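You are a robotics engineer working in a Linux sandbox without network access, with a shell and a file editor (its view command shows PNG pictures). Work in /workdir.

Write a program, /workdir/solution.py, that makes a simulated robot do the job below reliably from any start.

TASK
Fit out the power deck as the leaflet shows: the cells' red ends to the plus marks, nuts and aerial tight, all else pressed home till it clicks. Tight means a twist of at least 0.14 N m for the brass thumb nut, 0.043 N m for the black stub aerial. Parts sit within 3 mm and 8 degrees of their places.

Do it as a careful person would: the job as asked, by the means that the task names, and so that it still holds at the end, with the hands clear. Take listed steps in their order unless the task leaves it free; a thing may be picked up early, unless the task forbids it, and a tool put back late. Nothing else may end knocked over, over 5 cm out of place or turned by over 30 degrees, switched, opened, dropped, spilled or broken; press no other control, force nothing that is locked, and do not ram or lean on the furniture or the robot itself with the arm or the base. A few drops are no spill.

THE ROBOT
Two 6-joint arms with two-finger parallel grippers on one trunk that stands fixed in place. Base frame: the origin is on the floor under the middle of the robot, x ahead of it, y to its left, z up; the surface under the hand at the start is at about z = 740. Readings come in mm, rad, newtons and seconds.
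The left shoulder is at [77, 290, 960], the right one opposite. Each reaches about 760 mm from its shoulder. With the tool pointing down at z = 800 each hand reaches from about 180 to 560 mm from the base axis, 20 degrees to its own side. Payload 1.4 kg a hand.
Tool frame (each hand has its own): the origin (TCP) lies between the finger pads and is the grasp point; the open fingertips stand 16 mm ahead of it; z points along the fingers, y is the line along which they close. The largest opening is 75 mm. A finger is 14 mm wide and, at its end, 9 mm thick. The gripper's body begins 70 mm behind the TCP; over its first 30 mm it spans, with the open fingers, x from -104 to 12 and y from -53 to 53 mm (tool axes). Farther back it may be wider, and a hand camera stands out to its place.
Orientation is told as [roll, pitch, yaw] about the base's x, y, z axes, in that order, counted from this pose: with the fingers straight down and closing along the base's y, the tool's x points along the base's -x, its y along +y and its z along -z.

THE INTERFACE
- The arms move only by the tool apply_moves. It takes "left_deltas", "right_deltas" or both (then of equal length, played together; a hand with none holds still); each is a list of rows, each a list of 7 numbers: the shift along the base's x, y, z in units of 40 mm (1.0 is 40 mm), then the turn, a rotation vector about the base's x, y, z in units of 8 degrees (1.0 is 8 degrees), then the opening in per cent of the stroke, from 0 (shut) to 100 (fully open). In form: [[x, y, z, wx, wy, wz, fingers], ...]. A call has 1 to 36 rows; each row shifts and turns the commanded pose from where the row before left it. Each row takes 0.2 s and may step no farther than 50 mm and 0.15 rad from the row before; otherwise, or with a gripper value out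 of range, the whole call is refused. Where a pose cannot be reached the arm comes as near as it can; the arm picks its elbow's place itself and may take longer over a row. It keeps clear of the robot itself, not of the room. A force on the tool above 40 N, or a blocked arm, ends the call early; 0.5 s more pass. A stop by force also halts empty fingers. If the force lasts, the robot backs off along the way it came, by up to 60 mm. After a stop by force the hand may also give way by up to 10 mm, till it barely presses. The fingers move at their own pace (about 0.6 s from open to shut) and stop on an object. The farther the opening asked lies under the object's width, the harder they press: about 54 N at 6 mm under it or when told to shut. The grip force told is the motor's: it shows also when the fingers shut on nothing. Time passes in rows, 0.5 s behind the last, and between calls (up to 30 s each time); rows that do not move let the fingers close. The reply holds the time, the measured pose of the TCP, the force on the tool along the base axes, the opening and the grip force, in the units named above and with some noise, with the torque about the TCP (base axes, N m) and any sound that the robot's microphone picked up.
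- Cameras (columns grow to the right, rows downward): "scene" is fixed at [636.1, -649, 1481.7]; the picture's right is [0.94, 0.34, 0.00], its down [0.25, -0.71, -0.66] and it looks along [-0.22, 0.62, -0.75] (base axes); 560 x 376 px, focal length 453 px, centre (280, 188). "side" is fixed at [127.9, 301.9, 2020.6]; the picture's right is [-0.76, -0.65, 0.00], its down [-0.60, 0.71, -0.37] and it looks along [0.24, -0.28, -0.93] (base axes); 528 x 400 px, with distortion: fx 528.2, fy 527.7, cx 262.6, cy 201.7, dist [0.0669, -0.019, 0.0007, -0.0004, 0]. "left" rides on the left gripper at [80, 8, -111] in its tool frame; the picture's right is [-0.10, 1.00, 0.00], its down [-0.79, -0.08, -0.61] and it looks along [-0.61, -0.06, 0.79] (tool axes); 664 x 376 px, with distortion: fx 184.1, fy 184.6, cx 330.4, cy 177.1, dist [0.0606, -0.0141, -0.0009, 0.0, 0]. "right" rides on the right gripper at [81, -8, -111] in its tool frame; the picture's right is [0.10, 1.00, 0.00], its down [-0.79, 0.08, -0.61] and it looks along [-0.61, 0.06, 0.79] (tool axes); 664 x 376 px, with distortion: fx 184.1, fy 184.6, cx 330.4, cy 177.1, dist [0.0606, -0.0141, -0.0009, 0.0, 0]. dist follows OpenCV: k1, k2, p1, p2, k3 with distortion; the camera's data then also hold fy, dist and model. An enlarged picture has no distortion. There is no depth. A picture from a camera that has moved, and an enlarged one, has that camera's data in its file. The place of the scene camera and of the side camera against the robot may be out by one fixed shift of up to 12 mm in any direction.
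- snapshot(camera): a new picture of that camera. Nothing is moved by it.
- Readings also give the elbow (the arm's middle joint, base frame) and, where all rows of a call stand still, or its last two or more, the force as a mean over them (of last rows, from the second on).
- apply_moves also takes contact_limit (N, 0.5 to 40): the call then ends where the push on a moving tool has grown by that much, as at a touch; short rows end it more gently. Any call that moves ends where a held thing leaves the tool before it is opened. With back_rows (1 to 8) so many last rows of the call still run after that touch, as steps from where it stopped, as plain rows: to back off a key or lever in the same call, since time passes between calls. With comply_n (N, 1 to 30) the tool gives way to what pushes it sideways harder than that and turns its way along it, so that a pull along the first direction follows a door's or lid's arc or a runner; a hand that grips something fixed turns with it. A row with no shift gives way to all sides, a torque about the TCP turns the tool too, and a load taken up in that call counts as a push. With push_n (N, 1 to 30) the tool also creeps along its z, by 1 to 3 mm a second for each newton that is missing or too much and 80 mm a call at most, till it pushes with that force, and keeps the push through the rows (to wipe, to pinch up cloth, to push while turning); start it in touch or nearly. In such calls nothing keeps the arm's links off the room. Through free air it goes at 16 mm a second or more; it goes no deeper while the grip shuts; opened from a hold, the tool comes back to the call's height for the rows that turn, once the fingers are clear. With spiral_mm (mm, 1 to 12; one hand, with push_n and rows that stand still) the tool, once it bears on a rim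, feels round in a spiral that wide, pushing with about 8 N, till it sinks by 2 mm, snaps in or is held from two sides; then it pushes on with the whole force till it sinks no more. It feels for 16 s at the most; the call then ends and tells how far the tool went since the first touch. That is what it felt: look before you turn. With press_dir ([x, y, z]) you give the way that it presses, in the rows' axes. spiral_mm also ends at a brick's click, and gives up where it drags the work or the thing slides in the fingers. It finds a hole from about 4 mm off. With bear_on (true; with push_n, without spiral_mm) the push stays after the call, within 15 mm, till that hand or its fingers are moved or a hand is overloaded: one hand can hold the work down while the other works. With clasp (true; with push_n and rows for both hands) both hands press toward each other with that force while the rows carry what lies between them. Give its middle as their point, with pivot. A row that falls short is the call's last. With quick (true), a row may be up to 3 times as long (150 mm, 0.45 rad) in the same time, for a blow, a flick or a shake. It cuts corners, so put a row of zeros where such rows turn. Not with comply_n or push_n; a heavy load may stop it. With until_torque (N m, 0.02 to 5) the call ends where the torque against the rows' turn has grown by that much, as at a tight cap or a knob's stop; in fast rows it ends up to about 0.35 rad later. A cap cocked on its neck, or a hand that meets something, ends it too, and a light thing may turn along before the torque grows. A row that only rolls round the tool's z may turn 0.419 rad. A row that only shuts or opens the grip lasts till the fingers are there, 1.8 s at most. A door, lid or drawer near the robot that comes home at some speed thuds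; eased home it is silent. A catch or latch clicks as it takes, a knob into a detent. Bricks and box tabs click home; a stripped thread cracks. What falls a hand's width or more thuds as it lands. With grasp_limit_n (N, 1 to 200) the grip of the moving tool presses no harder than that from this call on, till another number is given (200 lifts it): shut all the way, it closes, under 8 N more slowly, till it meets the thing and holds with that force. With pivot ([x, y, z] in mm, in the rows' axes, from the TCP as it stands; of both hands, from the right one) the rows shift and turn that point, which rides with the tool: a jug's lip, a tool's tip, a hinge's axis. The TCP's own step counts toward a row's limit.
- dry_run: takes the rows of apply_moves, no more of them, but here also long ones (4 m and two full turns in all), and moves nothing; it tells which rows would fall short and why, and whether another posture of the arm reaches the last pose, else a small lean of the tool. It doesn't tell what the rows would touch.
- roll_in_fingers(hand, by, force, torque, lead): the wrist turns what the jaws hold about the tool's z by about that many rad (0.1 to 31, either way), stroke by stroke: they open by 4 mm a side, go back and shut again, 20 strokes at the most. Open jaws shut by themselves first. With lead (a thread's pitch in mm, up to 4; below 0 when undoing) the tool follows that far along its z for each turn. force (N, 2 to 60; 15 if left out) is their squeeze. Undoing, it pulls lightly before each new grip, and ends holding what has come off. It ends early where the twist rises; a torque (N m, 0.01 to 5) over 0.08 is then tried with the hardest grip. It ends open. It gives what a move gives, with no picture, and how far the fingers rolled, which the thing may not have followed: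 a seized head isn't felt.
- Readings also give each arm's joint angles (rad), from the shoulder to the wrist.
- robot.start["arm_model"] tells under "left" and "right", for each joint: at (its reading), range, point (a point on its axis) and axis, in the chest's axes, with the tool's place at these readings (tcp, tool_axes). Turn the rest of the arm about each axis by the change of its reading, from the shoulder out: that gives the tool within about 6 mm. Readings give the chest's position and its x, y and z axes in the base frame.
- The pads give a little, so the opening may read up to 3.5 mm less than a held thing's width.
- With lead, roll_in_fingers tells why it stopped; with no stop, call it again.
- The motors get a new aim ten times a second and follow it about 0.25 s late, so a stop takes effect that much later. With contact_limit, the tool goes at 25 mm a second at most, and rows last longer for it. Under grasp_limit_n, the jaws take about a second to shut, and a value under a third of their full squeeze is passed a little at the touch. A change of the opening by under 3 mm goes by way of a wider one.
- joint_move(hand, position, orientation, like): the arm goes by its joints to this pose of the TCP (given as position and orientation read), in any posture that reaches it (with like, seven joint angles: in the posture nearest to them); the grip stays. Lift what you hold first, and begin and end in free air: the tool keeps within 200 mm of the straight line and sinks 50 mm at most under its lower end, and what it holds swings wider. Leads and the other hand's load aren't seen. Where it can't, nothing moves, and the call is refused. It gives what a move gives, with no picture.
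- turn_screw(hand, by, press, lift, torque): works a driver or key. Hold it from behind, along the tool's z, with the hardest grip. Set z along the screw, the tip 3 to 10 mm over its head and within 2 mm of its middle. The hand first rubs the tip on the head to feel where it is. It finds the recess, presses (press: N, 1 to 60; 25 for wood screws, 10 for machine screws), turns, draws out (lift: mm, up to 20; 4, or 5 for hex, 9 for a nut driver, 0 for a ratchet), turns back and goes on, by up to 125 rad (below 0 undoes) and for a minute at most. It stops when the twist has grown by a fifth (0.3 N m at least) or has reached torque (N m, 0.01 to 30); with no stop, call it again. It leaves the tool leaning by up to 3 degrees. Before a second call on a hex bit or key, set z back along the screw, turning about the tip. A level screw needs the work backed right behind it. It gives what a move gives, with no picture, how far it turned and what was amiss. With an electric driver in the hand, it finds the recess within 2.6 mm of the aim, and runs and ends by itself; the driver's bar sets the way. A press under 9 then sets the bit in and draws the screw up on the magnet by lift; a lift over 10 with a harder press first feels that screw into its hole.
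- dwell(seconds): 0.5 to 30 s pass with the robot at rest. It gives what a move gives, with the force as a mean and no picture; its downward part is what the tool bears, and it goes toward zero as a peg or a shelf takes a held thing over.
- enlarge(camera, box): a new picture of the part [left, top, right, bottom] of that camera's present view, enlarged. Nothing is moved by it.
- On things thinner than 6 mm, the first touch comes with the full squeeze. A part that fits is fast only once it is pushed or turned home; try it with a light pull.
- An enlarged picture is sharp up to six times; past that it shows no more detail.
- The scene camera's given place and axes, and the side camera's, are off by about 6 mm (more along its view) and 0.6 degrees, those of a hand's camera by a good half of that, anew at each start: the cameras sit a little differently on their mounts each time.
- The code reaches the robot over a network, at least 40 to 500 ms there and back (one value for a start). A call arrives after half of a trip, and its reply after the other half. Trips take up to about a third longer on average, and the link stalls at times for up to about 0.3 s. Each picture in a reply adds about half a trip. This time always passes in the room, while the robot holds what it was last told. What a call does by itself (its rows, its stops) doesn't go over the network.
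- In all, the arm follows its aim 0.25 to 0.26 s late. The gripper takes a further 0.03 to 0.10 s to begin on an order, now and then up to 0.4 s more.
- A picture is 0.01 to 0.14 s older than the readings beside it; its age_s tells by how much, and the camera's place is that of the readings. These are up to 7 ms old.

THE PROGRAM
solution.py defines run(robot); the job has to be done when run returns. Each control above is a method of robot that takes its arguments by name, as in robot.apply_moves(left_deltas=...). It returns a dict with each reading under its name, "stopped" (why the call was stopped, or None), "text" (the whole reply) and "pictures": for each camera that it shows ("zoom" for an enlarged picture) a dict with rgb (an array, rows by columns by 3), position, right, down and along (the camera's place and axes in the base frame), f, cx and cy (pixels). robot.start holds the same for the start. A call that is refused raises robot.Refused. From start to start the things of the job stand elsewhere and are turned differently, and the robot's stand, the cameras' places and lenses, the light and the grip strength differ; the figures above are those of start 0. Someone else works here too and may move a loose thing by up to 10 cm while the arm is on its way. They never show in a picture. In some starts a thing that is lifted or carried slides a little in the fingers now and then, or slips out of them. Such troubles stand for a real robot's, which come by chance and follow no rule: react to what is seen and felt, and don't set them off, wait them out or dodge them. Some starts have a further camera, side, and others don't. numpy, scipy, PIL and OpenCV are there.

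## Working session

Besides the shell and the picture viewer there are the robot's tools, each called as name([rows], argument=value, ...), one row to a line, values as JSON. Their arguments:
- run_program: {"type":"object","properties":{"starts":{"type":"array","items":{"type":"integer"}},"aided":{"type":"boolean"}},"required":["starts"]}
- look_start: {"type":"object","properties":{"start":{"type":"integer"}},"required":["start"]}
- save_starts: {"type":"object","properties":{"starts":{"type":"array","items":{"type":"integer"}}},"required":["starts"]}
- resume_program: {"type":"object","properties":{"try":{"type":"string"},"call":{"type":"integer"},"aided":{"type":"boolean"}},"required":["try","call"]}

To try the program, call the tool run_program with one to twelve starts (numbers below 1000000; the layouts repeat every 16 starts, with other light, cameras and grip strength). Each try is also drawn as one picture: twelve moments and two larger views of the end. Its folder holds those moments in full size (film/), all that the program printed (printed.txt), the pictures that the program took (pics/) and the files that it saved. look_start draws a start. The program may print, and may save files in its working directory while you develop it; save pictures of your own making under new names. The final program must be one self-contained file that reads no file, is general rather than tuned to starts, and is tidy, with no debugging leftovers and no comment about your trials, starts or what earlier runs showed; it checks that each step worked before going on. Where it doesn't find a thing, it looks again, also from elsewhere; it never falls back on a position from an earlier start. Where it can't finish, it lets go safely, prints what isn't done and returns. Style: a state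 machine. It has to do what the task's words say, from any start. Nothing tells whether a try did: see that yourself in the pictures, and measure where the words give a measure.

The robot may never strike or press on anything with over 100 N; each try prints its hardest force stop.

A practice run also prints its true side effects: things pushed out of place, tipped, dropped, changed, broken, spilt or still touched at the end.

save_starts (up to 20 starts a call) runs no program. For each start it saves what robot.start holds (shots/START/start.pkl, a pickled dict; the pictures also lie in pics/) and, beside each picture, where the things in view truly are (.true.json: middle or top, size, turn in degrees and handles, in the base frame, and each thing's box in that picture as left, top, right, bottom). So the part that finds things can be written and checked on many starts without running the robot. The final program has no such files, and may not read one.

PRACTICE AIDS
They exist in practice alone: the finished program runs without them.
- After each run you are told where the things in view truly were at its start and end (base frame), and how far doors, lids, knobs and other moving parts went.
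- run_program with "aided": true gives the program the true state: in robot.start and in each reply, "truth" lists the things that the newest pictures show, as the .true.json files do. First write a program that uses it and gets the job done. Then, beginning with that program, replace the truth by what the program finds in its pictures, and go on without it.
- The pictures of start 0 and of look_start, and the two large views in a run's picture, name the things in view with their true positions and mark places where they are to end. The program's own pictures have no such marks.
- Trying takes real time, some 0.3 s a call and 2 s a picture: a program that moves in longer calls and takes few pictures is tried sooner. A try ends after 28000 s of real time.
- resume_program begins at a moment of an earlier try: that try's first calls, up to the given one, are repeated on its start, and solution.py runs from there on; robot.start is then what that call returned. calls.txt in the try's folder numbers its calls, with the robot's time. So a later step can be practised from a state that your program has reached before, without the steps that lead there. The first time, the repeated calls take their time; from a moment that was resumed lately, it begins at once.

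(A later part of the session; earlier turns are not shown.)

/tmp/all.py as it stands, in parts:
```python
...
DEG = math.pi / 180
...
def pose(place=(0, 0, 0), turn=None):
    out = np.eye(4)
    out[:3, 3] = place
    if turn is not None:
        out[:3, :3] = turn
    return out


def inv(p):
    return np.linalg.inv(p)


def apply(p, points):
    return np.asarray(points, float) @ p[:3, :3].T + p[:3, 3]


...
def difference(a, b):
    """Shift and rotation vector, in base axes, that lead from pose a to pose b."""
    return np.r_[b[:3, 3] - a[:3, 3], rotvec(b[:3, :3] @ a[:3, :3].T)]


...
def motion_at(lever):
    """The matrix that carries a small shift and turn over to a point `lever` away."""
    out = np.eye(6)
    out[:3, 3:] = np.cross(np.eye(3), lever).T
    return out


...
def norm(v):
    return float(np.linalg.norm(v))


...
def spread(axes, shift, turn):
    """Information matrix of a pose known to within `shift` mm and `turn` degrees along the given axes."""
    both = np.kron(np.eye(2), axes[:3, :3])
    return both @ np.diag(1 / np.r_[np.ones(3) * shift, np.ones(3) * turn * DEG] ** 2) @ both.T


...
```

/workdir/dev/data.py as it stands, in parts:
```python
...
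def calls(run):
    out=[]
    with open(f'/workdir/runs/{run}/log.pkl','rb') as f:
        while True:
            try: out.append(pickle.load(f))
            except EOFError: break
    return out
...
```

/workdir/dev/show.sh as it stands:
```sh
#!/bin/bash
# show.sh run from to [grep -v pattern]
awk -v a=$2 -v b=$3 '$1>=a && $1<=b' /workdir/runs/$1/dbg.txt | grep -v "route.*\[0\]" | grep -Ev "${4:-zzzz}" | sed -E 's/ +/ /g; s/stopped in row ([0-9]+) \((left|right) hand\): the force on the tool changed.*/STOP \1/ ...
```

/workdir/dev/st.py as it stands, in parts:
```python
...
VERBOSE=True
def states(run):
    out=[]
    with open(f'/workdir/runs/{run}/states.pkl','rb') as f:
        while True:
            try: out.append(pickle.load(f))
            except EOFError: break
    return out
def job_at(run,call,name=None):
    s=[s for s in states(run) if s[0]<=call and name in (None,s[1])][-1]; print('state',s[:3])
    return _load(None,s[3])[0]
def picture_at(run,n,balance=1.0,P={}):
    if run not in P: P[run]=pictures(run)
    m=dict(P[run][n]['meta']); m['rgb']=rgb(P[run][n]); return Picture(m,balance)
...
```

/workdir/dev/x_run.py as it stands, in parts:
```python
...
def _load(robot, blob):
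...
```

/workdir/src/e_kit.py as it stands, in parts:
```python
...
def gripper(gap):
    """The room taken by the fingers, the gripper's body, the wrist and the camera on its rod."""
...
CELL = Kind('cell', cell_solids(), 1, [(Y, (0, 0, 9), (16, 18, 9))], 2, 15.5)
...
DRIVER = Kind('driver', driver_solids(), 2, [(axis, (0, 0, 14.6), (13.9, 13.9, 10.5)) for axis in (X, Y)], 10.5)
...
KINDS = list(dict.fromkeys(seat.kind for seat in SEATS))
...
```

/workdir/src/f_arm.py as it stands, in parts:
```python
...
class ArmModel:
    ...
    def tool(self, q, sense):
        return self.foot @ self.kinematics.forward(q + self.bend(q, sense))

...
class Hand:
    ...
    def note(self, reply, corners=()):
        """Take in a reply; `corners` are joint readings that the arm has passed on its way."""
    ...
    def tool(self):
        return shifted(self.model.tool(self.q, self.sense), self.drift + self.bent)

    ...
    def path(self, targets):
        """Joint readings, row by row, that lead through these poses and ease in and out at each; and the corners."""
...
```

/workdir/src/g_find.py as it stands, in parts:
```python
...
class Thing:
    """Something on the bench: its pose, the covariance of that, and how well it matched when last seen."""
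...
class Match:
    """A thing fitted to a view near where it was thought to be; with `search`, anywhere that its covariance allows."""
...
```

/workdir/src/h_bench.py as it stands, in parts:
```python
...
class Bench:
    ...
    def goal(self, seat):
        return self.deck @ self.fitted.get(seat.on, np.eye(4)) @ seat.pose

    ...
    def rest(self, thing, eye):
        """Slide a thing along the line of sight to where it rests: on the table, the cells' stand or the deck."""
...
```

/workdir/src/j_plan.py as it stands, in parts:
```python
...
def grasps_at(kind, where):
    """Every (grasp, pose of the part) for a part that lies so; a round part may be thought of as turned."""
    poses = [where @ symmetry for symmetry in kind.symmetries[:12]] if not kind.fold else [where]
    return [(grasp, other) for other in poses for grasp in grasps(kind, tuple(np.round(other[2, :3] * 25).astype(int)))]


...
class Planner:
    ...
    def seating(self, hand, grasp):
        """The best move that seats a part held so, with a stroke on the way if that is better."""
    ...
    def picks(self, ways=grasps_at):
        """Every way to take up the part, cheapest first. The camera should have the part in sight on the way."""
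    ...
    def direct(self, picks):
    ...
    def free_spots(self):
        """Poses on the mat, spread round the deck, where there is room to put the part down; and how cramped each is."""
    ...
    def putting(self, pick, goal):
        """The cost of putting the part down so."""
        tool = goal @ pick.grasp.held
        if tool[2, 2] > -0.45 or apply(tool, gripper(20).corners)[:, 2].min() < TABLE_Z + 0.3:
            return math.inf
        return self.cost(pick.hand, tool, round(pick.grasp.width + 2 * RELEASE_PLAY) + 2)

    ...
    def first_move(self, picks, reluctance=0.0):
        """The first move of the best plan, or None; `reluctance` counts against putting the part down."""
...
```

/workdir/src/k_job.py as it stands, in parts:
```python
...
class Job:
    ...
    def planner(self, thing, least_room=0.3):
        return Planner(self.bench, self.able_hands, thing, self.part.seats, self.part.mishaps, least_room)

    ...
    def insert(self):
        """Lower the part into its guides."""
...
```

```bash
cd /workdir; sed -n 50,148p src/d_vision.py; sed -n 186,283p src/d_vision.py; cat dev/hf.py | head -50
```

```text
class Outline:
    """The edge points of a shape that show in a picture; `blockers` are (shape, pose, margin) in the camera's frame."""

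    def __init__(self, picture, shape, where, blockers=(), most=900, border=3):
        eye = inv(where)[:3, 3]
        points, outward, weight, is_outline = shape.edges_from(eye)
        seen = apply(where, points)
        end_on = np.abs((shape.tangents * (points - eye)).sum(1)) > 0.97 * np.linalg.norm(points - eye, axis=1)
        index = np.flatnonzero((weight > 0) & ~end_on & (seen[:, 2] > 20) & picture.contains(picture.pixels(seen), border))
        if len(index) > 2 * most:
            index = index[np.linspace(0, len(index) - 1, 2 * most).astype(int)]
        index = index[~shape.hides(points[index], eye)]
        for other, place, margin in blockers:
            into = inv(place)
            index = index[~other.hides(apply(into, seen[index]), into[:3, 3], margin)]
        self.picture, self.index = picture, index
        self.points, self.outward, self.tangents = points[index], outward[index], shape.tangents[index]
        self.weight, self.is_outline = weight[index], is_outline[index]

    def __len__(self):
        return len(self.index)

    def project(self, where):
        """The points in the camera's frame, their pixels and the edges' outward normals in the picture."""
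        seen = apply(where, self.points)
        pixels = self.picture.pixels(seen)
        along = self.picture.pixels(seen + 0.1 * self.tangents @ where[:3, :3].T) - pixels
        normals = np.c_[along[:, 1], -along[:, 0]] / np.linalg.norm(along, axis=1, keepdims=True)
        across = self.picture.pixels(seen + 0.1 * self.outward @ where[:3, :3].T) - pixels
        return seen, pixels, normals * np.where((normals * across).sum(1) < 0, -1, 1)[:, None]


def edge_candidates(picture, pixels, normals, reach, keep=3):
    """The strongest colour steps across each edge point: their offsets in pixels and their strengths."""
    steps = np.arange(-reach - 2, reach + 3)
    line = pixels[:, None] + steps[:, None] * normals[:, None]
    along = np.c_[-normals[:, 1], normals[:, 0]][:, None]
    profile = sum(picture.sample(line + k * along) for k in (-2, 0, 2)) / 3
    slope = np.linalg.norm(profile[:, 2:] - profile[:, :-2], axis=2) / 2
    before, here, after = slope[:, :-2], slope[:, 1:-1], slope[:, 2:]
    peaks = np.where((here >= before) & (here > after), here, 0)
    best = np.argsort(-peaks, axis=1)[:, :keep]
    before, here, after, strength = (np.take_along_axis(a, best, 1) for a in (before, here, after, peaks))
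    return best - reach + np.clip((after - before) / np.maximum(2 * (2 * here - before - after), 1e-6), -0.5, 0.5), strength


def edge_jacobian(picture, seen, normals, pivot):
    """How the edge points move along their normals as the shape shifts and turns about `pivot`."""
    depth = seen[:, 2:]
    shift = picture.f / depth * np.c_[normals, -(normals * seen[:, :2]).sum(1, keepdims=True) / depth]
    return np.c_[shift, np.cross(seen - pivot, shift)]


def spread(axes, shift, turn):
    """Information matrix of a pose known to within `shift` mm and `turn` degrees along the given axes."""
    both = np.kron(np.eye(2), axes[:3, :3])
    return both @ np.diag(1 / np.r_[np.ones(3) * shift, np.ones(3) * turn * DEG] ** 2) @ both.T


class Fit:
    """A shape's pose in the camera's frame, drawn from `guess` to the picture's edges and held by a prior."""

    def __init__(self, picture, shape, guess, prior, information, blockers=(), reaches=(8, 4, 3), most=900):
        self.pose, self.score, self.support, self.count, self.evidence = guess, 0.0, 0.0, 0, np.zeros((6, 6))
        for reach in reaches:
            self.outline = outline = Outline(picture, shape, self.pose, blockers, most)
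            if len(outline) < 12:
                return
            _, pixels, normals = outline.project(self.pose)
            offsets, strength = edge_candidates(picture, pixels, normals, reach)
            targets = (pixels * normals).sum(1, keepdims=True) + offsets
            sure = strength ** 2 / (strength ** 2 + 5.0 ** 2)
            sure *= np.sqrt(strength / np.maximum(strength.max(1, keepdims=True), 1e-6))
            for width in np.geomspace(reach * 0.6, max(0.9, reach * 0.2), 5):
                seen = apply(self.pose, outline.points)
                errors = targets - (picture.pixels(seen) * normals).sum(1, keepdims=True)
                belief = sure / (1 + (errors / width) ** 2) ** 2
                pick = belief.argmax(1)[:, None]
                error, belief = np.take_along_axis(errors, pick, 1)[:, 0], np.take_along_axis(belief, pick, 1)[:, 0]
                jacobian = edge_jacobian(picture, seen, normals, self.pose[:3, 3])
                noise = 0.6 ** 2 + (0.22 * picture.f / seen[:, 2]) ** 2
                weights = belief * outline.weight / noise
                # Glare and blur make a whole outline swell or shrink, which must not be taken for nearness.
                swell = weights * outline.is_outline
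                weighted = jacobian.T * weights - np.outer(swell @ jacobian, swell) / (swell.sum() + 5 / noise.mean())
                self.evidence = weighted @ jacobian
                pull = weighted @ error + information @ difference(self.pose, prior)
                self.pose = moved(self.pose, np.linalg.solve(self.evidence + information, pull))
        self.error, self.belief, self.count = error, belief, len(outline)
        matched = (np.abs(errors) < 1.5) & (strength > 3.0)
        self.score = float(np.average(matched.any(1), weights=outline.weight))
        self.support = outline.weight.sum() * (self.score - 0.4)

    def doubt(self, shift, turn):
        """The covariance of what the picture alone says, with so much added for errors common to all its edges."""
        lever = motion_at(-self.pose[:3, :3] @ self.outline.points.mean(0))
        common = lever @ np.linalg.inv(spread(np.eye(4), shift, turn)) @ lever.T
        return np.linalg.inv(self.evidence + spread(np.eye(4), 100, 60)) + common



class Cues:
    """Maps of a shrunken picture: where it shows an edge of each direction, and each colour of the kit."""

    DIRECTIONS = 12

    def __init__(self, picture, shrink, reach, hidden=False):
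        self.picture, self.shrink, self.reach = picture, shrink, reach
        small = cv2.resize(picture.rgb, None, fx=1 / shrink, fy=1 / shrink, interpolation=cv2.INTER_AREA)
        free = cv2.resize(np.zeros(picture.size[::-1], np.uint8) | hidden, small.shape[1::-1]) == 0
        self.common = colour_density(small[free], 1.0) * 0.5 + 1e-5
        colours = self.likeness(np.arange(len(PALETTE))[:, None, None], small)
        small = cv2.GaussianBlur(small, (0, 0), 0.7)
        gx, gy = (cv2.Sobel(small, cv2.CV_32F, *order, scale=1 / 8) for order in ((1, 0), (0, 1)))
        xx, xy, yy = (gx * gx).sum(2), (gx * gy).sum(2), (gy * gy).sum(2)
        edges = []
        for angle in np.arange(self.DIRECTIONS) * math.pi / self.DIRECTIONS:
            c, s = math.cos(angle), math.sin(angle)
            across = np.maximum(c * c * xx + 2 * c * s * xy + s * s * yy, 0)
            edges.append((across / (xx + yy + 1e-3)) ** 4 * np.sqrt(across / (across + 12.0 ** 2)))
        maps = np.where(free, np.concatenate([edges, colours]), np.float32(0.12))
        maps = np.pad(maps, [(0, 0), *[(2 * reach + 1,) * 2] * 2], constant_values=0.12)
        self.windows = np.lib.stride_tricks.sliding_window_view(maps, (2 * reach + 1,) * 2, axis=(1, 2))

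    def likeness(self, colours, rgb):
        """How much more these pixels look like the given colours of the kit than like the picture at large."""
        likely = APPEARANCES[colours, colour_bins(rgb)]
        return likely / (likely + self.common[colour_bins(rgb)])

    def gather(self, pixels, channels):
        spots = np.round((pixels + 0.5) / self.shrink - 0.5).astype(int) + self.reach + 1
        spots = np.clip(spots, 0, np.array(self.windows.shape[2:0:-1]) - 1)
        return self.windows[channels, spots[..., 1], spots[..., 0]]

    def edge_match(self, pixels, normals):
        """For each shift within reach, the mean response at these edge points."""
        ways = np.round(np.arctan2(normals[..., 1], normals[..., 0]) / math.pi * self.DIRECTIONS).astype(int)
        return self.gather(pixels, ways % self.DIRECTIONS).mean(-3)

    def colour_match(self, pixels, colours):
        return self.gather(pixels, self.DIRECTIONS + colours).mean(-3)


def by_weight(weights, count):
    """Indices spread evenly over the weights."""
    return np.searchsorted(np.cumsum(weights), (np.arange(count) + 0.5) / count * weights.sum())


def swung(picture, where, shift):
    """The pose turned about the camera so that the picture's middle shifts by so many pixels."""
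    a, b = unit(picture.rays(picture.size / 2)), unit(picture.rays(picture.size / 2 + shift))
    return pose(turn=rot(np.cross(a, b))) @ where


def search(picture, shape, guesses, radius, blockers=(), keep=3, shrink=2):
    """The best matches of a shape's edges within `radius` pixels of the guessed poses, best first."""
    cues, found = Cues(picture, shrink, int(radius / shrink)), []
    for guess in guesses:
        outline = Outline(picture, shape, guess, blockers, most=200)
        if len(outline) < 12:
            continue
        _, pixels, normals = outline.project(guess)
        chosen = by_weight(outline.weight, 150)
        scores = cues.edge_match(pixels[chosen], normals[chosen])
        for _ in range(2):
            _, score, _, at = cv2.minMaxLoc(scores)
            found.append((score, swung(picture, guess, (np.array(at) - cues.reach) * shrink)))
            cv2.circle(scores, at, 4, 0, -1)
    found.sort(key=lambda item: -item[0])
    return [where for _, where in found[:keep]]


def locate(picture, shape, guess, covariance, blockers=(), good=0.75):
    """Fit a shape whose pose in the camera's frame is known to within a covariance, searching till the fit is good."""
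    outline, information = Outline(picture, shape, guess, blockers, most=200), np.linalg.inv(covariance)
    doubt, chance, fits = 0.0, np.random.default_rng(0), []
    if len(outline) >= 12:
        seen, _, normals = outline.project(guess)
        jacobian = edge_jacobian(picture, seen, normals, guess[:3, 3])
        doubt = math.sqrt(np.percentile((jacobian @ covariance * jacobian).sum(1), 80))
    if doubt <= 3:
        return Fit(picture, shape, guess, guess, information, blockers, (8, 5, 3))
    best, middle = None, outline.points.mean(0)
    for scale in (1.3, 0.7, 2.0, 0.7):
        about = best.pose if scale < 1 else guess
        starts = [about]
        for change in chance.multivariate_normal(np.zeros(6), scale ** 2 * covariance, 40 if doubt > 9 else 12):
            other = moved(about, change)
            starts.append(swung(picture, other, picture.pixels(apply(about, middle)) - picture.pixels(apply(other, middle))))
        starts = search(picture, shape, starts, min(2.7 * scale * doubt, 150), blockers, keep=4, shrink=3 if doubt > 9 else 2)
        fits += [Fit(picture, shape, start, guess, information, blockers, (14, 9, 6, 4, 3)) for start in starts or [guess]]
        best = max(fits, key=lambda fit: fit.support)
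        if best.score > good:
            break
    return best


# replays measure_held on the saved pictures of held parts: python3 dev/hf.py word run...
exec(open('/workdir/dev/st.py').read()); VERBOSE=False; cv2.setNumThreads(1)
import os; SUP=float(os.environ.get('SUP',.4)); RND=float(os.environ.get('RND',.6))
for K,c in zip(FUSES,(RED,BLUE)): K.shape=Shape([box(0,0,5.4,18.9,7.5,19.9,c,RND)]+fuse_solids(c)[1:],.8)
def held_cases(run,word):
    cs=calls(run); S=states(run); L=open(f'/workdir/runs/{run}/dbg.txt').read().split('\n'); seen=set()
    for l in L:
        w=l.split()
        if len(w)>1 and w[1]=='held' and int(w[0]) not in seen:
            k=int(w[0]); seen.add(k); s=[s for s in S if s[0]<k][-1]
            if not s[2] or word not in s[2]: continue
            job=_load(None,s[3])[0]; h=job.move.hand
            for c in cs[s[0]+1:k]:
                if c[1]!='enlarge': h.note(c[3])
            p=picture_at(run,k,h.balance); h.look=lambda *a,p=p:p
            tr=[t for t in cs[k][3]['truth'] if s[2] in t['name']]
            after=any(x.startswith(f'{k} guesses') for x in L)
            yield k,s[1],job,h,tr,after,cs[k][3]['truth']
if __name__=='__main__':
  for run in sys.argv[2:]:
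    out=[]
    for k,state,job,h,tr,after,_ in held_cases(run,sys.argv[1]):
        before=inv(h.held.pose)
        job.measure_held(1.5 if after else 2,guesses=[inv(pivoted(before,by)) for by in np.arange(0,job.move.stroke.angle+.3,.14)] if after else ())
        tilt=math.acos((h.tool@h.held.pose)[2,2])/DEG
        if tr: out.append('%d%s:%.0f/%s%s'%(k,'*'*after,tilt,tr[0]['tilt'],' !!' if abs(tilt-tr[0]['tilt'])>4 else ''))
    print(run,sum('!!' in o for o in out),'of',len(out),' '.join(o for o in out if '!!' in o))
```

```bash
cd /workdir; export OPENBLAS_NUM_THREADS=1; cat > dev/hb.py <<'E'
# benchmark of the in-hand pitch: free fit against locked fit, on the first measurement after each pick
exec(open('/workdir/dev/st.py').read()); VERBOSE=False; cv2.setNumThreads(1)
NAMES={'thumb nut':'nut','red fuse':'fuse','blue fuse':'fuse','arming link':'link','charger':'modul','board':'board'}
def cases(run):
    cs=calls(run); S=states(run); L=open(f'/workdir/runs/{run}/dbg.txt').read().split('\n'); fresh=False
    for l in L:
        w=l.split()
        if len(w)>1 and w[1]=='pick': fresh=True
        if len(w)>1 and w[1]=='held' and fresh:
            fresh=False; k=int(w[0]); s=[s for s in S if s[0]<k][-1]
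            job=_load(None,s[3])[0]; h=job.move.hand
            if h.held is None or job.move.grasp.__dict__.get('rough'): continue
            for c in cs[s[0]+1:k]:
                if c[1]!='enlarge': h.note(c[3])
            p=picture_at(run,k,h.balance); h.look=lambda *a,p=p:p
            here=apply(h.tool,h.held.middle); tr=[t for t in cs[k][3].get('truth') or [] if NAMES.get(s[2],s[2]) in t['name'] and 'rest' not in t['name'] and 'stand' not in t['name']]
            if tr: yield k,s[1],job,h,min(tr,key=lambda t:norm(np.array(t['centre'])-here))
if __name__=='__main__':
  rows=[]
  for run in sys.argv[2:]:
    for k,state,job,h,tr in cases(run):
        load=h.held
        if load.kind in (CELL,): continue
        view=job.bench.view(h,None,0,deck_hides=False); tool=h.tool; out=[]
        for turn in (6 if load.kind.fold else 2.4,0.03):
            lever=motion_at((tool@load.pose)[:3,3]-apply(tool,[0,0,10]))
            cov=np.linalg.inv(spread(tool,[2,0.4,2],[1,turn,1]))
            m=Match(view,Thing(load.kind,tool@load.pose,lever@cov@lever.T),search=True)
            d=difference(load.pose,inv(tool)@m.thing.pose)
            out.append((m.fit.score,m.fit.support,m.agreement,math.acos(min(1,m.thing.pose[2,2]))/DEG,d[4]/DEG,*(apply(m.thing.pose,load.kind.middle)-tr['centre'])))
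        rows.append((run,k,load.kind.name,state,tr['tilt'],math.acos(min(1,(tool@load.pose)[2,2]))/DEG,out))
  pickle.dump(rows,open(f'/tmp/hb{sys.argv[1]}.pkl','wb'))
E
python3 - <<'E'
import sys; sys.path.insert(0,'/workdir/dev')
from data import *
print(calls('023_start142')[549][3]['truth'][:3])
E
time (python3 dev/hb.py a $(ls runs | grep ^023) & python3 dev/hb.py b $(ls runs | grep ^021); wait)
```

```text
[{'name': 'green main board', 'centre': [400.0, -6.0, 762.0], 'size': [120.0, 58.0, 11.0], 'yaw': -90.0, 'tilt': 0, 'foot_top_z': [757.0, 768.0]}, {'name': 'brass thumb nut', 'centre': [381.0, 46.0, 768.0], 'size': [22.0, 22.0, 18.0], 'yaw': -68.0, 'tilt': 0, 'foot_top_z': [759.0, 777.0]}, {'name': 'brass thumb nut', 'centre': [380.0, -58.0, 768.0], 'size': [22.0, 22.0, 18.0], 'yaw': -62.0, 'tilt': 0, 'foot_top_z': [759.0, 777.0]}]
real	6m45.708s
user	12m24.383s
sys	0m7.567s
```

```bash
cd /workdir; python3 - <<'E'
import pickle,numpy as np,collections
rows=pickle.load(open('/tmp/hba.pkl','rb'))+pickle.load(open('/tmp/hbb.pkl','rb'))
by=collections.defaultdict(list)
for r in rows: by[r[2]].append(r)
for kind,rs in by.items():
    ok=[r for r in rs if abs(r[4]-r[5])<=2.2]
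    e=np.array([r[6][0][4] for r in ok]); ds=np.array([r[6][0][0]-r[6][1][0] for r in ok])
    pa=np.array([r[6][0][5:8] for r in ok]); pb=np.array([r[6][1][5:8] for r in ok])
    print('%-12s n=%d noslide=%d  free pitch mean %.1f sd %.1f max %.1f | dscore pct50/90/max %.3f %.3f %.3f | xy err free %.2f lock %.2f  z %.2f %.2f'%(kind,len(rs),len(ok),e.mean(),e.std(),np.abs(e).max(),*np.percentile(ds,[50,90,100]),np.sqrt((pa[:,:2]**2).sum(1).mean()),np.sqrt((pb[:,:2]**2).sum(1).mean()),pa[:,2].std(),pb[:,2].std()))
    for r in rs:
        a,b=r[6]
        if r not in ok or abs(a[4])>4: print('     ',r[0][-3:],r[1],r[3],'true',r[4],'prior %.0f'%r[5],'free tilt %.0f pitch %.1f score %.2f lock %.2f'%(a[3],a[4],a[0],b[0]),'' if r in ok else 'SLID')
E
```

```text
board        n=24 noslide=24  free pitch mean 0.0 sd 0.1 max 0.3 | dscore pct50/90/max -0.001 0.005 0.010 | xy err free 15.27 lock 15.27  z 0.53 0.55
thumb nut    n=58 noslide=57  free pitch mean 1.2 sd 1.0 max 3.8 | dscore pct50/90/max 0.005 0.075 0.194 | xy err free 14.61 lock 14.57  z 1.32 0.79
      117 108 put_down true 5 prior 0 free tilt 3 pitch 2.1 score 0.93 lock 0.64 SLID
clamp        n=22 noslide=18  free pitch mean 0.5 sd 0.8 max 2.2 | dscore pct50/90/max 0.000 0.037 0.113 | xy err free 13.80 lock 13.98  z 1.10 1.02
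      134 798 align true 5 prior 2 free tilt 8 pitch 8.3 score 0.99 lock 0.90 SLID
      137 388 align true 9 prior 0 free tilt 2 pitch 2.3 score 1.00 lock 0.99 SLID
      115 448 align true 9 prior 0 free tilt 4 pitch 4.5 score 0.93 lock 0.92 SLID
      121 536 align true 4 prior 0 free tilt 1 pitch 0.9 score 1.00 lock 1.00 SLID
charger      n=28 noslide=26  free pitch mean -0.2 sd 1.9 max 6.4 | dscore pct50/90/max 0.002 0.035 0.060 | xy err free 12.81 lock 12.83  z 0.84 0.68
      135 563 put_down true 1 prior 0 free tilt 5 pitch 5.4 score 0.81 lock 0.76 
      142 448 align true 6 prior 0 free tilt 3 pitch -2.4 score 0.90 lock 0.69 SLID
      119 475 put_down true 6 prior 0 free tilt 6 pitch -5.6 score 0.77 lock 0.57 SLID
      119 497 align true 0 prior 0 free tilt 6 pitch -6.4 score 0.93 lock 0.90 
driver       n=49 noslide=48  free pitch mean -2.5 sd 3.0 max 11.2 | dscore pct50/90/max 0.023 0.056 0.100 | xy err free 18.19 lock 18.23  z 1.06 0.77
      129 424 align true 0 prior 0 free tilt 6 pitch -6.3 score 0.78 lock 0.78 
      129 483 align true 2 prior 0 free tilt 5 pitch 4.6 score 0.83 lock 0.83 
      135 618 align true 0 prior 0 free tilt 6 pitch -5.9 score 0.87 lock 0.84 
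      141 541 align true 0 prior 0 free tilt 12 pitch -11.2 score 0.78 lock 0.85 
      142 482 align true 0 prior 0 free tilt 5 pitch -5.4 score 0.79 lock 0.75 
      142 525 put_down true 0 prior 0 free tilt 6 pitch -5.3 score 0.82 lock 0.72 
      142 549 align true 0 prior 0 free tilt 7 pitch -6.9 score 0.82 lock 0.83 
      142 571 align true 0 prior 0 free tilt 7 pitch -7.1 score 0.80 lock 0.78 
      142 619 align true 0 prior 0 free tilt 7 pitch -7.1 score 0.83 lock 0.85 
      142 641 align true 0 prior 0 free tilt 7 pitch -7.2 score 0.83 lock 0.82 
      114 475 align true 6 prior 2 free tilt 6 pitch 3.9 score 0.80 lock 0.77 SLID
      114 540 align true 0 prior 0 free tilt 6 pitch -5.9 score 0.84 lock 0.86 
      115 744 align true 1 prior 0 free tilt 5 pitch -4.8 score 0.83 lock 0.88 
      116 564 align true 0 prior 0 free tilt 7 pitch -7.4 score 0.83 lock 0.77 
      125 471 align true 2 prior 0 free tilt 6 pitch -5.7 score 0.87 lock 0.82 
      125 511 align true 0 prior 0 free tilt 7 pitch -7.3 score 0.79 lock 0.82 
blue fuse    n=36 noslide=35  free pitch mean 1.3 sd 3.0 max 9.7 | dscore pct50/90/max 0.008 0.070 0.247 | xy err free 16.25 lock 16.16  z 0.82 0.74
      129 518 put_down true 90 prior 90 free tilt 94 pitch 4.1 score 0.82 lock 0.90 
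      133 907 pivot true 45 prior 45 free tilt 49 pitch -4.4 score 0.93 lock 0.92 
      140 685 put_down true 90 prior 90 free tilt 95 pitch 4.6 score 0.88 lock 0.80 
      140 712 pivot true 45 prior 45 free tilt 55 pitch -9.7 score 0.96 lock 0.97 
      142 699 put_down true 90 prior 90 free tilt 97 pitch 6.6 score 0.83 lock 0.92 
      112 634 put_down true 86 prior 90 free tilt 91 pitch 1.7 score 0.77 lock 0.74 SLID
      113 622 put_down true 90 prior 90 free tilt 96 pitch 6.0 score 0.81 lock 0.82 
      114 614 put_down true 89 prior 90 free tilt 96 pitch 6.5 score 0.81 lock 0.79 
      124 581 put_down true 90 prior 90 free tilt 97 pitch 6.9 score 0.84 lock 0.82 
red fuse     n=33 noslide=33  free pitch mean 1.3 sd 1.9 max 6.9 | dscore pct50/90/max 0.011 0.085 0.217 | xy err free 16.72 lock 16.73  z 0.93 0.91
      135 951 put_down true 90 prior 90 free tilt 96 pitch 5.4 score 0.85 lock 0.74 
      116 682 put_down true 90 prior 90 free tilt 95 pitch 5.3 score 0.86 lock 0.75 
      119 838 put_down true 90 prior 90 free tilt 97 pitch 6.6 score 0.79 lock 0.80 
      123 664 put_down true 91 prior 90 free tilt 97 pitch 6.9 score 0.78 lock 0.74 
relay        n=24 noslide=21  free pitch mean 0.3 sd 4.3 max 14.2 | dscore pct50/90/max 0.066 0.197 0.294 | xy err free 14.26 lock 14.87  z 4.83 4.92
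      132 709 align true 1 prior 0 free tilt 5 pitch -4.6 score 0.59 lock 0.56 
      132 776 align true 23 prior 0 free tilt 20 pitch 20.3 score 0.52 lock 0.37 SLID
      132 814 align true 90 prior 0 free tilt 3 pitch -3.0 score 0.86 lock 0.69 SLID
      132 887 align true 1 prior 1 free tilt 15 pitch 14.2 score 0.62 lock 0.53 
      137 807 align true 0 prior 0 free tilt 5 pitch -4.7 score 0.88 lock 0.93 
      140 882 align true 0 prior 0 free tilt 4 pitch 4.1 score 0.89 lock 0.84 
      141 751 align true 8 prior 0 free tilt 6 pitch -5.9 score 0.57 lock 0.46 SLID
      142 858 align true 1 prior 0 free tilt 5 pitch 4.7 score 0.82 lock 0.73 
      124 664 align true 2 prior 0 free tilt 4 pitch 4.6 score 0.89 lock 0.82 
receiver     n=28 noslide=26  free pitch mean -0.2 sd 0.5 max 1.3 | dscore pct50/90/max 0.004 0.022 0.163 | xy err free 13.24 lock 13.31  z 0.69 0.71
      116 792 align true 14 prior 0 free tilt 2 pitch 0.5 score 0.54 lock 0.51 SLID
      118 945 align true 4 prior 0 free tilt 1 pitch -0.5 score 0.88 lock 0.86 SLID
arming link  n=23 noslide=23  free pitch mean 1.9 sd 7.3 max 25.8 | dscore pct50/90/max 0.072 0.096 0.231 | xy err free 15.00 lock 15.18  z 1.52 1.75
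      133 1161 align true 0 prior 0 free tilt 8 pitch 8.0 score 0.66 lock 0.71 
      142 925 align true 0 prior 0 free tilt 9 pitch 8.9 score 0.62 lock 0.78 
      113 929 align true 2 prior 0 free tilt 19 pitch 18.6 score 0.43 lock 0.59 
      116 943 align true 0 prior 0 free tilt 26 pitch 25.8 score 0.64 lock 0.58 
      125 1052 align true 0 prior 0 free tilt 8 pitch 8.1 score 0.65 lock 0.57 
aerial       n=30 noslide=29  free pitch mean 0.3 sd 1.6 max 2.7 | dscore pct50/90/max 0.014 0.091 0.178 | xy err free 14.18 lock 13.94  z 1.64 1.40
      125 1105 put_down true 3 prior 0 free tilt 3 pitch -2.6 score 0.88 lock 0.75 SLID
```

```bash
cd /workdir; export OPENBLAS_NUM_THREADS=1; cat > /tmp/t1.py <<'E'
exec(open('/workdir/dev/st.py').read()); import time
for k in KINDS:
    print(k.name,[ (np.round(p.rest[2,:3],2).tolist(), len(grasps_at(k,p.rest))) for p in k.postures])
for a in ('023_start133:504','023_start140:522','023_start138:149'):
    run,call=a.split(':'); job=job_at(run,int(call),'plan'); job.part.mishaps=[]
    t=time.time(); pl=job.planner(job.thing); picks=pl.picks(); m=pl.first_move(picks)
    print(len(picks), picks and picks[0].cost, m and (m.cost,m.grasp.tilt/DEG,m.goal[2,:3]), time.time()-t)
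E
python3 /tmp/t1.py
```

```text
board [([0.0, 0.0, 1.0], 132)]
thumb nut [([0.0, 0.0, 1.0], 1152), ([0.0, 0.0, -1.0], 576), ([0.85, 0.0, 0.52], 212), ([1.0, 0.0, 0.0], 152)]
cell [([0.0, 0.0, 1.0], 277)]
clamp [([0.0, 0.0, 1.0], 180), ([1.0, 0.0, 0.0], 0)]
charger [([0.0, 0.0, 1.0], 257), ([0.11, 0.0, -0.99], 147), ([0.0, 0.83, 0.56], 154), ([0.0, -0.83, 0.56], 154), ([0.0, -0.82, -0.57], 109), ([0.0, 0.82, -0.57], 109), ([-0.83, -0.0, 0.55], 127)]
driver [([0.0, 0.0, 1.0], 448), ([-0.93, 0.0, 0.38], 214), ([1.0, 0.0, 0.0], 159), ([0.0, 0.93, 0.37], 263), ([0.0, -0.94, -0.34], 218), ([0.0, 1.0, 0.0], 245), ([-0.0, -0.0, -1.0], 267)]
blue fuse [([-1.0, 0.0, 0.0], 52)]
red fuse [([-1.0, 0.0, 0.0], 52)]
relay [([0.0, 0.0, 1.0], 680), ([0.0, 1.0, 0.0], 254), ([1.0, 0.0, 0.0], 272), ([-0.0, -0.0, -1.0], 524)]
receiver [([0.0, 0.0, 1.0], 360), ([0.0, -1.0, 0.0], 228), ([0.0, 1.0, 0.0], 228), ([0.18, 0.0, -0.98], 426), ([0.0, -0.64, -0.77], 258), ([0.0, 0.64, -0.77], 258)]
arming link [([0.0, 0.0, 1.0], 600), ([0.0, 1.0, 0.0], 164), ([-1.0, -0.0, 0.0], 272)]
aerial [([0.0, 0.0, 1.0], 1200), ([1.0, 0.0, 0.0], 158)]
state (504, 'plan', 'driver')
244 0.055679687499999894 (np.float64(30.44070232100138), np.float64(157.5), array([ 0.  , -0.94, -0.34])) 8.795760154724121
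state (522, 'plan', 'driver')
67 0.24622568806225645 (np.float64(27.513799313669967), np.float64(56.25), array([0., 0., 1.])) 1.568450927734375
state (149, 'plan', 'thumb nut')
263 0.1832244897959185 None 3.417344570159912
```

```bash
cd /workdir; export OPENBLAS_NUM_THREADS=1; cat > /tmp/t1.py <<'E'
exec(open('/workdir/dev/st.py').read()); import time
for k in KINDS:
  for p in k.postures:
    G=grasps_at(k,p.rest); best={}
    for g,start in G:
        t=round(g.tilt/DEG/15)*15
        ok=(k.at_rest.rest@g.held)[2,2]<-0.45 and apply(k.at_rest.rest@g.held,gripper(20).corners)[:,2].min()>0.3
        if t not in best or g.cost<best[t][0]: best[t]=(g.cost,ok)
    print(k.name,np.round(p.rest[2,:3],2),' '.join('%d:%.1f%s'%(t,c,'*'*ok) for t,(c,ok) in sorted(best.items()) if t<=90 or 1))
job=job_at('023_start140',522,'plan'); job.part.mishaps=[]
pl=job.planner(job.thing); picks=pl.picks()
for p in picks[:70:3]: print(p.hand.side,round(p.cost,2),round(p.grasp.cost,2),p.grasp.tilt/DEG, np.round((p.start@p.grasp.tool)[:3,2],2), min(pl.putting(p,pl_@DRIVER.at_rest.rest) for pl_,_ in pl.free_spots[:60]))
print(pl.direct(picks).cost, min(pl.seating(h,g).cost+g.cost for g,_ in grasps_at(DRIVER,DRIVER.at_rest.rest) for h in pl.hands))
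E
python3 /tmp/t1.py
```

```text
Traceback (most recent call last):
  File "/tmp/t1.py", line 9, in <module>
    print(k.name,np.round(p.rest[2,:3],2),' '.join('%d:%.1f%s'%(t,c,'*'*ok) for t,(c,ok) in sorted(best.items()) if t<=90 or 1))
                                          ~~~~~~~~^^^^^^^^^^^^^^^^^^^^^^^^^^^^^^^^^^^^^^^^^^^^^^^^^^^^^^^^^^^^^^^^^^^^^^^^^^^^^
  File "/tmp/t1.py", line 9, in <genexpr>
    print(k.name,np.round(p.rest[2,:3],2),' '.join('%d:%.1f%s'%(t,c,'*'*ok) for t,(c,ok) in sorted(best.items()) if t<=90 or 1))
                                                                    ~~~^~~
TypeError: can't multiply sequence by non-int of type 'numpy.bool'
```

```bash
cd /workdir; export OPENBLAS_NUM_THREADS=1; sed -i "s/'\*'\*ok/'*'*int(ok)/" /tmp/t1.py; python3 /tmp/t1.py | sed 's/  */ /g'
```

```text
board [0. 0. 1.] 0:0.5* 15:0.9* 30:1.2* 45:1.6* 60:1.5
thumb nut [0. 0. 1.] 0:0.4* 15:0.6* 30:0.6* 45:0.7* 60:0.7*
thumb nut [ 0. 0. -1.] 120:0.5 135:0.5 150:0.4 165:0.4 180:0.2
thumb nut [0.85 0. 0.52] 0:0.4* 15:0.6* 30:0.6* 45:0.7 60:0.7 75:0.6 90:0.0 105:0.0 120:0.0
thumb nut [1. 0. 0.] 30:0.7* 45:0.7 60:0.7 75:0.6 90:0.0 105:0.0 120:0.0 135:0.0 150:0.0
cell [0. 0. 1.] 0:0.0* 15:0.1* 30:0.1* 45:0.3* 60:0.2
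clamp [0. 0. 1.] 0:0.0* 15:0.3* 30:0.4* 45:0.6* 60:0.5
clamp [1. 0. 0.] 
charger [0. 0. 1.] 0:0.3* 15:0.5* 30:0.7* 45:0.9* 60:0.8*
charger [ 0.11 0. -0.99] 120:0.4 135:0.4 150:0.2 165:0.1 180:0.1
charger [0. 0.83 0.56] 0:0.4* 15:0.7* 30:0.8* 45:1.2* 60:0.9 75:0.8 90:0.2 105:0.2 120:0.2
charger [ 0. -0.83 0.56] 0:0.4* 15:0.7* 30:0.8* 45:1.2 60:0.9 75:0.8 90:0.2 105:0.2 120:0.2
charger [ 0. -0.82 -0.57] 75:2.9 90:0.3 105:0.2 120:0.2 135:0.2 150:0.2 165:0.2 180:0.2
charger [ 0. 0.82 -0.57] 75:2.9 90:0.3 105:0.2 120:0.2 135:0.2 150:0.2 165:0.2 180:0.2
charger [-0.83 -0. 0.55] 0:0.3* 15:0.5* 30:0.7* 45:0.9* 60:0.7 75:0.6 90:0.0 105:0.0 120:0.0
driver [0. 0. 1.] 0:0.1* 15:0.4* 30:0.6* 45:0.8* 60:0.7
driver [-0.93 0. 0.38] 15:0.6* 30:0.8* 45:1.0* 60:0.8 75:0.7 90:0.2 105:0.2 120:0.2
driver [1. 0. 0.] 30:1.1* 45:1.2 60:1.1 75:0.8 90:0.2 105:0.3 120:0.3 135:0.4 150:0.4
driver [0. 0.93 0.37] 15:0.4* 30:0.6* 45:0.8* 60:0.6 75:0.5 90:0.0 105:0.0 120:0.0
driver [ 0. -0.94 -0.34] 45:1.8 60:1.4 75:1.1 90:0.0 105:0.0 120:0.0 135:0.1 150:0.1 165:0.1
driver [0. 1. 0.] 30:0.8* 45:0.8 60:0.6 75:0.5 90:0.0 105:0.0 120:0.0 135:0.0 150:0.0
driver [-0. -0. -1.] 120:0.4 135:0.5 150:0.4 165:0.2 180:0.1
blue fuse [-1. 0. 0.] 30:1.7 45:1.7* 60:1.3* 75:0.8* 90:0.3* 105:0.8* 120:1.3* 135:1.8* 150:1.7*
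red fuse [-1. 0. 0.] 30:1.7 45:1.7* 60:1.3* 75:0.8* 90:0.3* 105:0.8* 120:1.3* 135:1.8* 150:1.7*
relay [0. 0. 1.] 0:0.0* 15:0.0* 30:0.0* 45:0.0* 60:0.0*
relay [0. 1. 0.] 30:0.2* 45:0.2 60:0.2 75:0.1 90:0.1 105:0.1 120:0.1 135:0.2 150:0.2
relay [1. 0. 0.] 30:0.3* 45:0.4 60:0.4 75:0.3 90:0.3 105:0.3 120:0.3 135:0.4 150:0.4
relay [-0. -0. -1.] 120:0.0 135:0.0 150:0.0 165:0.0 180:0.0
receiver [0. 0. 1.] 0:0.0* 15:0.1* 30:0.2* 45:0.4* 60:0.3
receiver [ 0. -1. 0.] 30:0.5* 45:0.6 60:0.5 75:0.4 90:0.2 105:0.2 120:0.2 135:0.2 150:0.2
receiver [0. 1. 0.] 30:0.5* 45:0.6 60:0.5 75:0.4 90:0.2 105:0.2 120:0.2 135:0.2 150:0.2
receiver [ 0.18 0. -0.98] 120:0.0 135:0.0 150:0.0 165:0.0 180:0.0
receiver [ 0. -0.64 -0.77] 90:0.2 105:0.2 120:0.2 135:0.2 150:0.2 165:0.2 180:0.2
receiver [ 0. 0.64 -0.77] 90:0.2 105:0.2 120:0.2 135:0.2 150:0.2 165:0.2 180:0.2
arming link [0. 0. 1.] 0:0.0* 15:0.0* 30:0.1* 45:0.1* 60:0.1*
arming link [0. 1. 0.] 30:0.9* 45:0.9 60:0.8 75:0.8 90:0.3 105:0.4 120:0.5 135:0.6 150:0.7
arming link [-1. -0. 0.] 30:0.2* 45:0.3 60:0.3 75:0.2 90:0.1 105:0.1 120:0.1 135:0.1 150:0.2
aerial [0. 0. 1.] 0:0.1* 15:0.3* 30:0.3* 45:0.3* 60:0.3
aerial [1. 0. 0.] 30:0.7* 45:0.7 60:0.4 75:0.3 90:0.0 105:0.0 120:0.1 135:0.3 150:0.3
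state (522, 'plan', 'driver')
left 0.25 0.25 97.5 [-0. 0.13 -0.99] inf
left 0.35 0.35 119.99999999999999 [-0.01 0.5 -0.87] inf
left 0.94 0.94 90.0 [ 0. 0. -1.] inf
left 1.59 1.59 97.5 [ 0.14 0.13 -0.98] inf
left 1.74 1.13 82.5 [ 0. -0.13 -0.99] inf
left 1.81 1.81 119.99999999999999 [-0.15 0.49 -0.86] inf
left 1.88 1.88 90.0 [-0.14 -0. -0.99] inf
left 2.38 2.38 90.0 [-0.14 -0. -0.99] inf
left 2.7 2.56 82.5 [-0.14 -0.13 -0.98] inf
left 3.43 0.82 75.0 [ 0.01 -0.26 -0.97] inf
left 3.89 1.82 127.5 [-0.15 0.6 -0.79] inf
left 4.87 4.87 97.5 [ 0.26 0.13 -0.96] inf
left 5.25 5.25 119.99999999999999 [-0.27 0.48 -0.84] inf
left 5.27 5.27 112.5 [ 0.25 0.38 -0.89] inf
left 5.44 5.44 90.0 [-0.26 -0.01 -0.97] inf
left 5.64 4.87 97.5 [-0.26 0.12 -0.96] inf
left 5.91 5.91 82.5 [-0.26 -0.13 -0.96] inf
left 6.52 5.91 82.5 [ 0.26 -0.12 -0.96] inf
left 9.47 3.15 67.5 [-0.13 -0.38 -0.91] inf
left 11.91 1.05 67.5 [ 0.01 -0.38 -0.92] inf
left 15.95 3.41 67.5 [ 0.15 -0.38 -0.91] inf
left 23.59 2.43 56.25 [ 0.01 -0.56 -0.83] 0.8065062083846567
left 27.86 4.57 59.99999999999999 [ 0.15 -0.49 -0.86] inf
28.93544422460421 0.1204819101998793
```

```bash
cd /workdir; export OPENBLAS_NUM_THREADS=1; cat > dev/end.py <<'E'
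# last known truth of each run, deck-relative, plus sounds
import sys; sys.path.insert(0,'/workdir/dev')
from data import *
import collections
for run in sys.argv[1:]:
    cs=calls(run); H=collections.Counter(); last=None; he=0
    for n,name,kw,r,dt in cs:
        if r.get('heard'):
            he+=name=='enlarge'
            for s in r['heard'].split(', '): H[s]+=1
        if r.get('truth') and name=='enlarge' and len(r['truth'])>12: last=n,r['truth']
    print(run,dict(H),'in pictures:',he, last and (last[0],' '.join('%s:%d'%(t['name'].split()[-1][:5],t['tilt']) for t in last[1] if t['tilt']>2 and 'cell' not in t['name'])))
E
python3 dev/end.py $(ls runs | grep "^02[13]"); ls runs/023_start142; W=150 dev/show.sh 023_start142 1030 1090 'zzz' | grep -v "sight\|  push\| push \| align\|=="; cat runs/023_start142/calls.txt | tail -2 | cut -c1-200
```

```text
021_start112 {'snap': 11, 'pop': 1} in pictures: 0 (1022, 'fuse:6')
021_start113 {'snap': 13, 'pop': 2} in pictures: 0 (1074, '')
021_start114 {'snap': 11, 'pop': 1} in pictures: 0 (985, 'relay:5')
021_start115 {'thud': 1, 'snap': 13, 'pop': 2} in pictures: 0 (1166, '')
021_start116 {'snap': 10, 'thud': 1, 'pop': 1} in pictures: 0 (1111, '')
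021_start117 {'snap': 12, 'pop': 1} in pictures: 0 (922, '')
021_start118 {'snap': 10, 'thud': 1, 'pop': 1} in pictures: 0 (1100, 'fuse:90 relay:90')
021_start119 {'snap': 12, 'pop': 1} in pictures: 0 (1168, 'relay:6')
021_start121 {'thud': 1, 'snap': 11, 'pop': 1} in pictures: 0 (1275, 'nut:97 fuse:5 relay:24')
021_start123 {'snap': 12, 'pop': 1} in pictures: 0 (982, '')
021_start124 {'snap': 10, 'pop': 1} in pictures: 0 (1036, 'fuse:90 relay:11')
021_start125 {'snap': 11, 'pop': 1} in pictures: 0 (1209, 'fuse:90 relay:6')
023_start128 {'snap': 11, 'thud': 2, 'pop': 1} in pictures: 0 (1239, '')
023_start129 {'snap': 12, 'pop': 1} in pictures: 0 (876, '')
023_start130 {} in pictures: 0 (885, 'board:4 nut:60 nut:4 fuse:90 fuse:90 deck:4')
023_start132 {'snap': 11, 'pop': 1} in pictures: 0 (1125, 'fuse:3 relay:18')
023_start133 {'snap': 11, 'pop': 3} in pictures: 0 (1323, 'drive:180 relay:64')
023_start134 {'snap': 7, 'pop': 2} in pictures: 0 (1175, 'board:6 nut:6 nut:6 drive:6 drive:6 modul:6 fuse:90 fuse:60')
023_start135 {'snap': 12, 'thud': 1, 'pop': 2} in pictures: 0 (1292, 'relay:49')
023_start137 {'snap': 12, 'pop': 2} in pictures: 0 (1109, 'relay:11')
023_start138 {'snap': 12, 'pop': 1} in pictures: 0 (235, 'nut:180 fuse:90 fuse:90')
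023_start140 {'snap': 10, 'pop': 1} in pictures: 0 (1119, 'drive:95')
023_start141 {'snap': 11, 'pop': 1} in pictures: 0 (1027, 'relay:90')
023_start142 {'snap': 11, 'pop': 2} in pictures: 0 (1085, '')
calls.txt
dbg.txt
film
film.png
log.pkl
pics
printed.txt
solution.py
states.pkl
1033 result aerial 0.6 [-0.33 -0.33 2.16] [0.52 0.46 0.27] True
1033 review arming link
1033 route right [176, 98, 6, 5, 0]
1046 pushed False -0.76 [ 1.1 -2.3 23.1]
1049 result arming link 0.68 [-0.14 -0.27 -2.03] [-0.6 1.34 0.08] False
1049 review relay
1049 route right [5, 1, 2, 1, 0]
1063 pushed False 0.74 [ 2.3 -1.1 24.4]
1066 result relay 0.91 [ 0.04 -0.41 1.6 ] [-0.12 -1.92 0.07] False
1066 review blue fuse
1066 route right [1, 0]
1082 pushed False -0.53 [ 3.4 -2.1 23.9]
1085 result blue fuse 0.81 [ 0.05 -0.31 1.21] [-0.83 -2.6 -0.32] False
1087 END None [] ear 11 2
1087 cpu 527.47
1086 2158.9 s apply_moves
1087 2164.6 s apply_moves
```

```bash
cd /workdir; export OPENBLAS_NUM_THREADS=1; python3 - <<'E'
import sys,os; sys.path.insert(0,'/workdir/dev')
from data import *
for run in sorted(os.listdir('runs')):
    if run[:3] not in('021','023'): continue
    cs=calls(run); out=[]; last=None; on=False
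    for n,name,kw,r,dt in cs:
        if on and r.get('heard'): out.append('%d:%s'%(n,r['heard']))
        if name=='enlarge':
            for t in r.get('truth') or []:
                if 'relay' in t['name'] and 765<t['centre'][2]<785:
                    on=True; k=(t['tilt'],t['centre'][2])
                    if k!=last: out.append('%d:t%d/%d'%(n,t['tilt'],t['centre'][2]-772)); last=k
    print(run[-3:],' '.join(out)[:230])
E
grep "heard\|said" runs/023_start142/dbg.txt | tail -5
```

```text
112 814:t3/11 818:t2/10 829:snap 833:t2/0 879:snap 884:t1/0 910:snap 915:t1/-1 973:pop 1006:t1/0 1011:snap
113 786:t2/11 792:t3/4 796:t3/7 802:t4/8 806:t4/9 814:t4/3 818:t4/7 821:t3/11 832:snap 836:t4/0 876:t5/0 911:snap 916:t2/0 943:snap 1013:pop 1054:t0/0 1059:snap
114 748:t1/11 757:snap 761:t2/0 811:snap 842:snap 927:pop 931:t3/0 964:t5/0 971:snap
115 908:t3/11 910:t3/10 918:t4/3 922:t2/9 927:t1/12 941:snap 945:t2/-1 986:snap 991:t2/0 1015:snap 1103:pop 1154:snap
116 762:t1/12 771:snap 775:t1/0 924:snap 953:snap 1022:pop
117 694:t2/12 696:t2/10 710:snap 714:t2/0 736:snap 786:snap 843:pop 909:snap
118 
119 966:t2/6 973:t1/11 978:t1/6 983:t1/12 993:snap 997:t2/0 1019:snap 1048:snap 1103:pop 1125:t5/0 1149:t6/0 1154:snap
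121 1044:t9/7 1048:t2/9 1057:t3/6 1062:t2/10 1066:t0/10 1070:t2/10 1078:t0/6 1083:t2/10 1087:t2/9 1091:t2/10 1100:t5/6 1105:t2/9 1113:t2/11 1122:t3/6 1128:t6/6 1146:snap 1153:t13/6 1186:snap 1191:t15/6 1221:pop 1230:t18/6 1258:t24/7 1
123 760:t1/11 767:snap 771:t2/0 812:snap 854:snap 911:pop 916:t1/0 953:t2/0 972:snap 982:t1/0
124 667:t3/10 677:t1/3 682:t1/7 686:t1/12 690:t2/11 701:t1/10 738:t1/11 746:t0/10 765:snap 769:t1/7 789:snap 839:snap 844:t2/7 873:pop 883:t3/7 912:t12/8 936:t11/1
125 875:t3/9 879:t4/10 885:t4/6 888:t4/10 895:t2/3 900:t2/10 912:t3/10 917:t7/12 923:t7/7 928:t5/11 932:t5/12 936:t5/10 944:t7/3 949:t7/8 952:t1/12 964:t4/3 967:t4/7 972:t9/9 974:t6/8 979:t6/7 983:t6/9 986:t6/10 990:t6/11 1002:snap 10
128 1017:t2/12 1026:snap 1030:t2/0 1075:snap 1110:snap 1203:pop 1235:snap
129 676:t1/12 685:snap 689:t2/0 713:snap 743:snap 803:pop 871:snap
130 
132 729:t3/7 746:t0/5 778:t23/5 816:t91/8 820:t90/10 850:t90/2 917:t18/3 930:t20/2 987:snap 992:t18/3 1015:snap 1077:pop 1120:snap
133 1046:t3/11 1053:t3/4 1057:t1/7 1063:t3/10 1065:t4/9 1075:t6/3 1080:t5/5 1084:t7/9 1094:snap 1098:t8/0 1118:snap 1176:snap 1182:t7/0 1215:pop 1231:pop 1277:t64/2 1285:snap
134 
135 1047:t1/12 1061:snap 1065:t2/0 1114:snap 1140:snap 1178:pop 1222:pop 1247:t49/4 1253:snap
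137 822:t0/12 826:t1/12 831:t4/9 837:t4/2 842:t4/9 850:t7/11 858:t5/10 871:snap 878:t6/9 892:t3/8 912:t0/7 914:t3/8 919:t0/7 923:t3/8 935:snap 942:t2/6 1013:snap 1054:pop 1098:t11/9 1105:snap
138 
140 861:t1/-2 884:t4/9 887:t2/11 897:t1/3 900:t2/10 915:t3/3 920:t3/11 928:t2/12 937:snap 941:t2/0 965:snap 993:snap 1049:pop
141 777:t33/6 798:t0/-1 819:t87/2 844:snap 849:t86/2 878:snap 950:pop 984:snap 1027:t90/2
142 862:t5/12 866:t3/11 878:snap 882:t2/-1 904:snap 935:snap 1005:pop 1033:t2/0 1066:t0/-1
838    said  snap
878    said  snap
904    said  snap
935    said  snap
1005    said  pop
```

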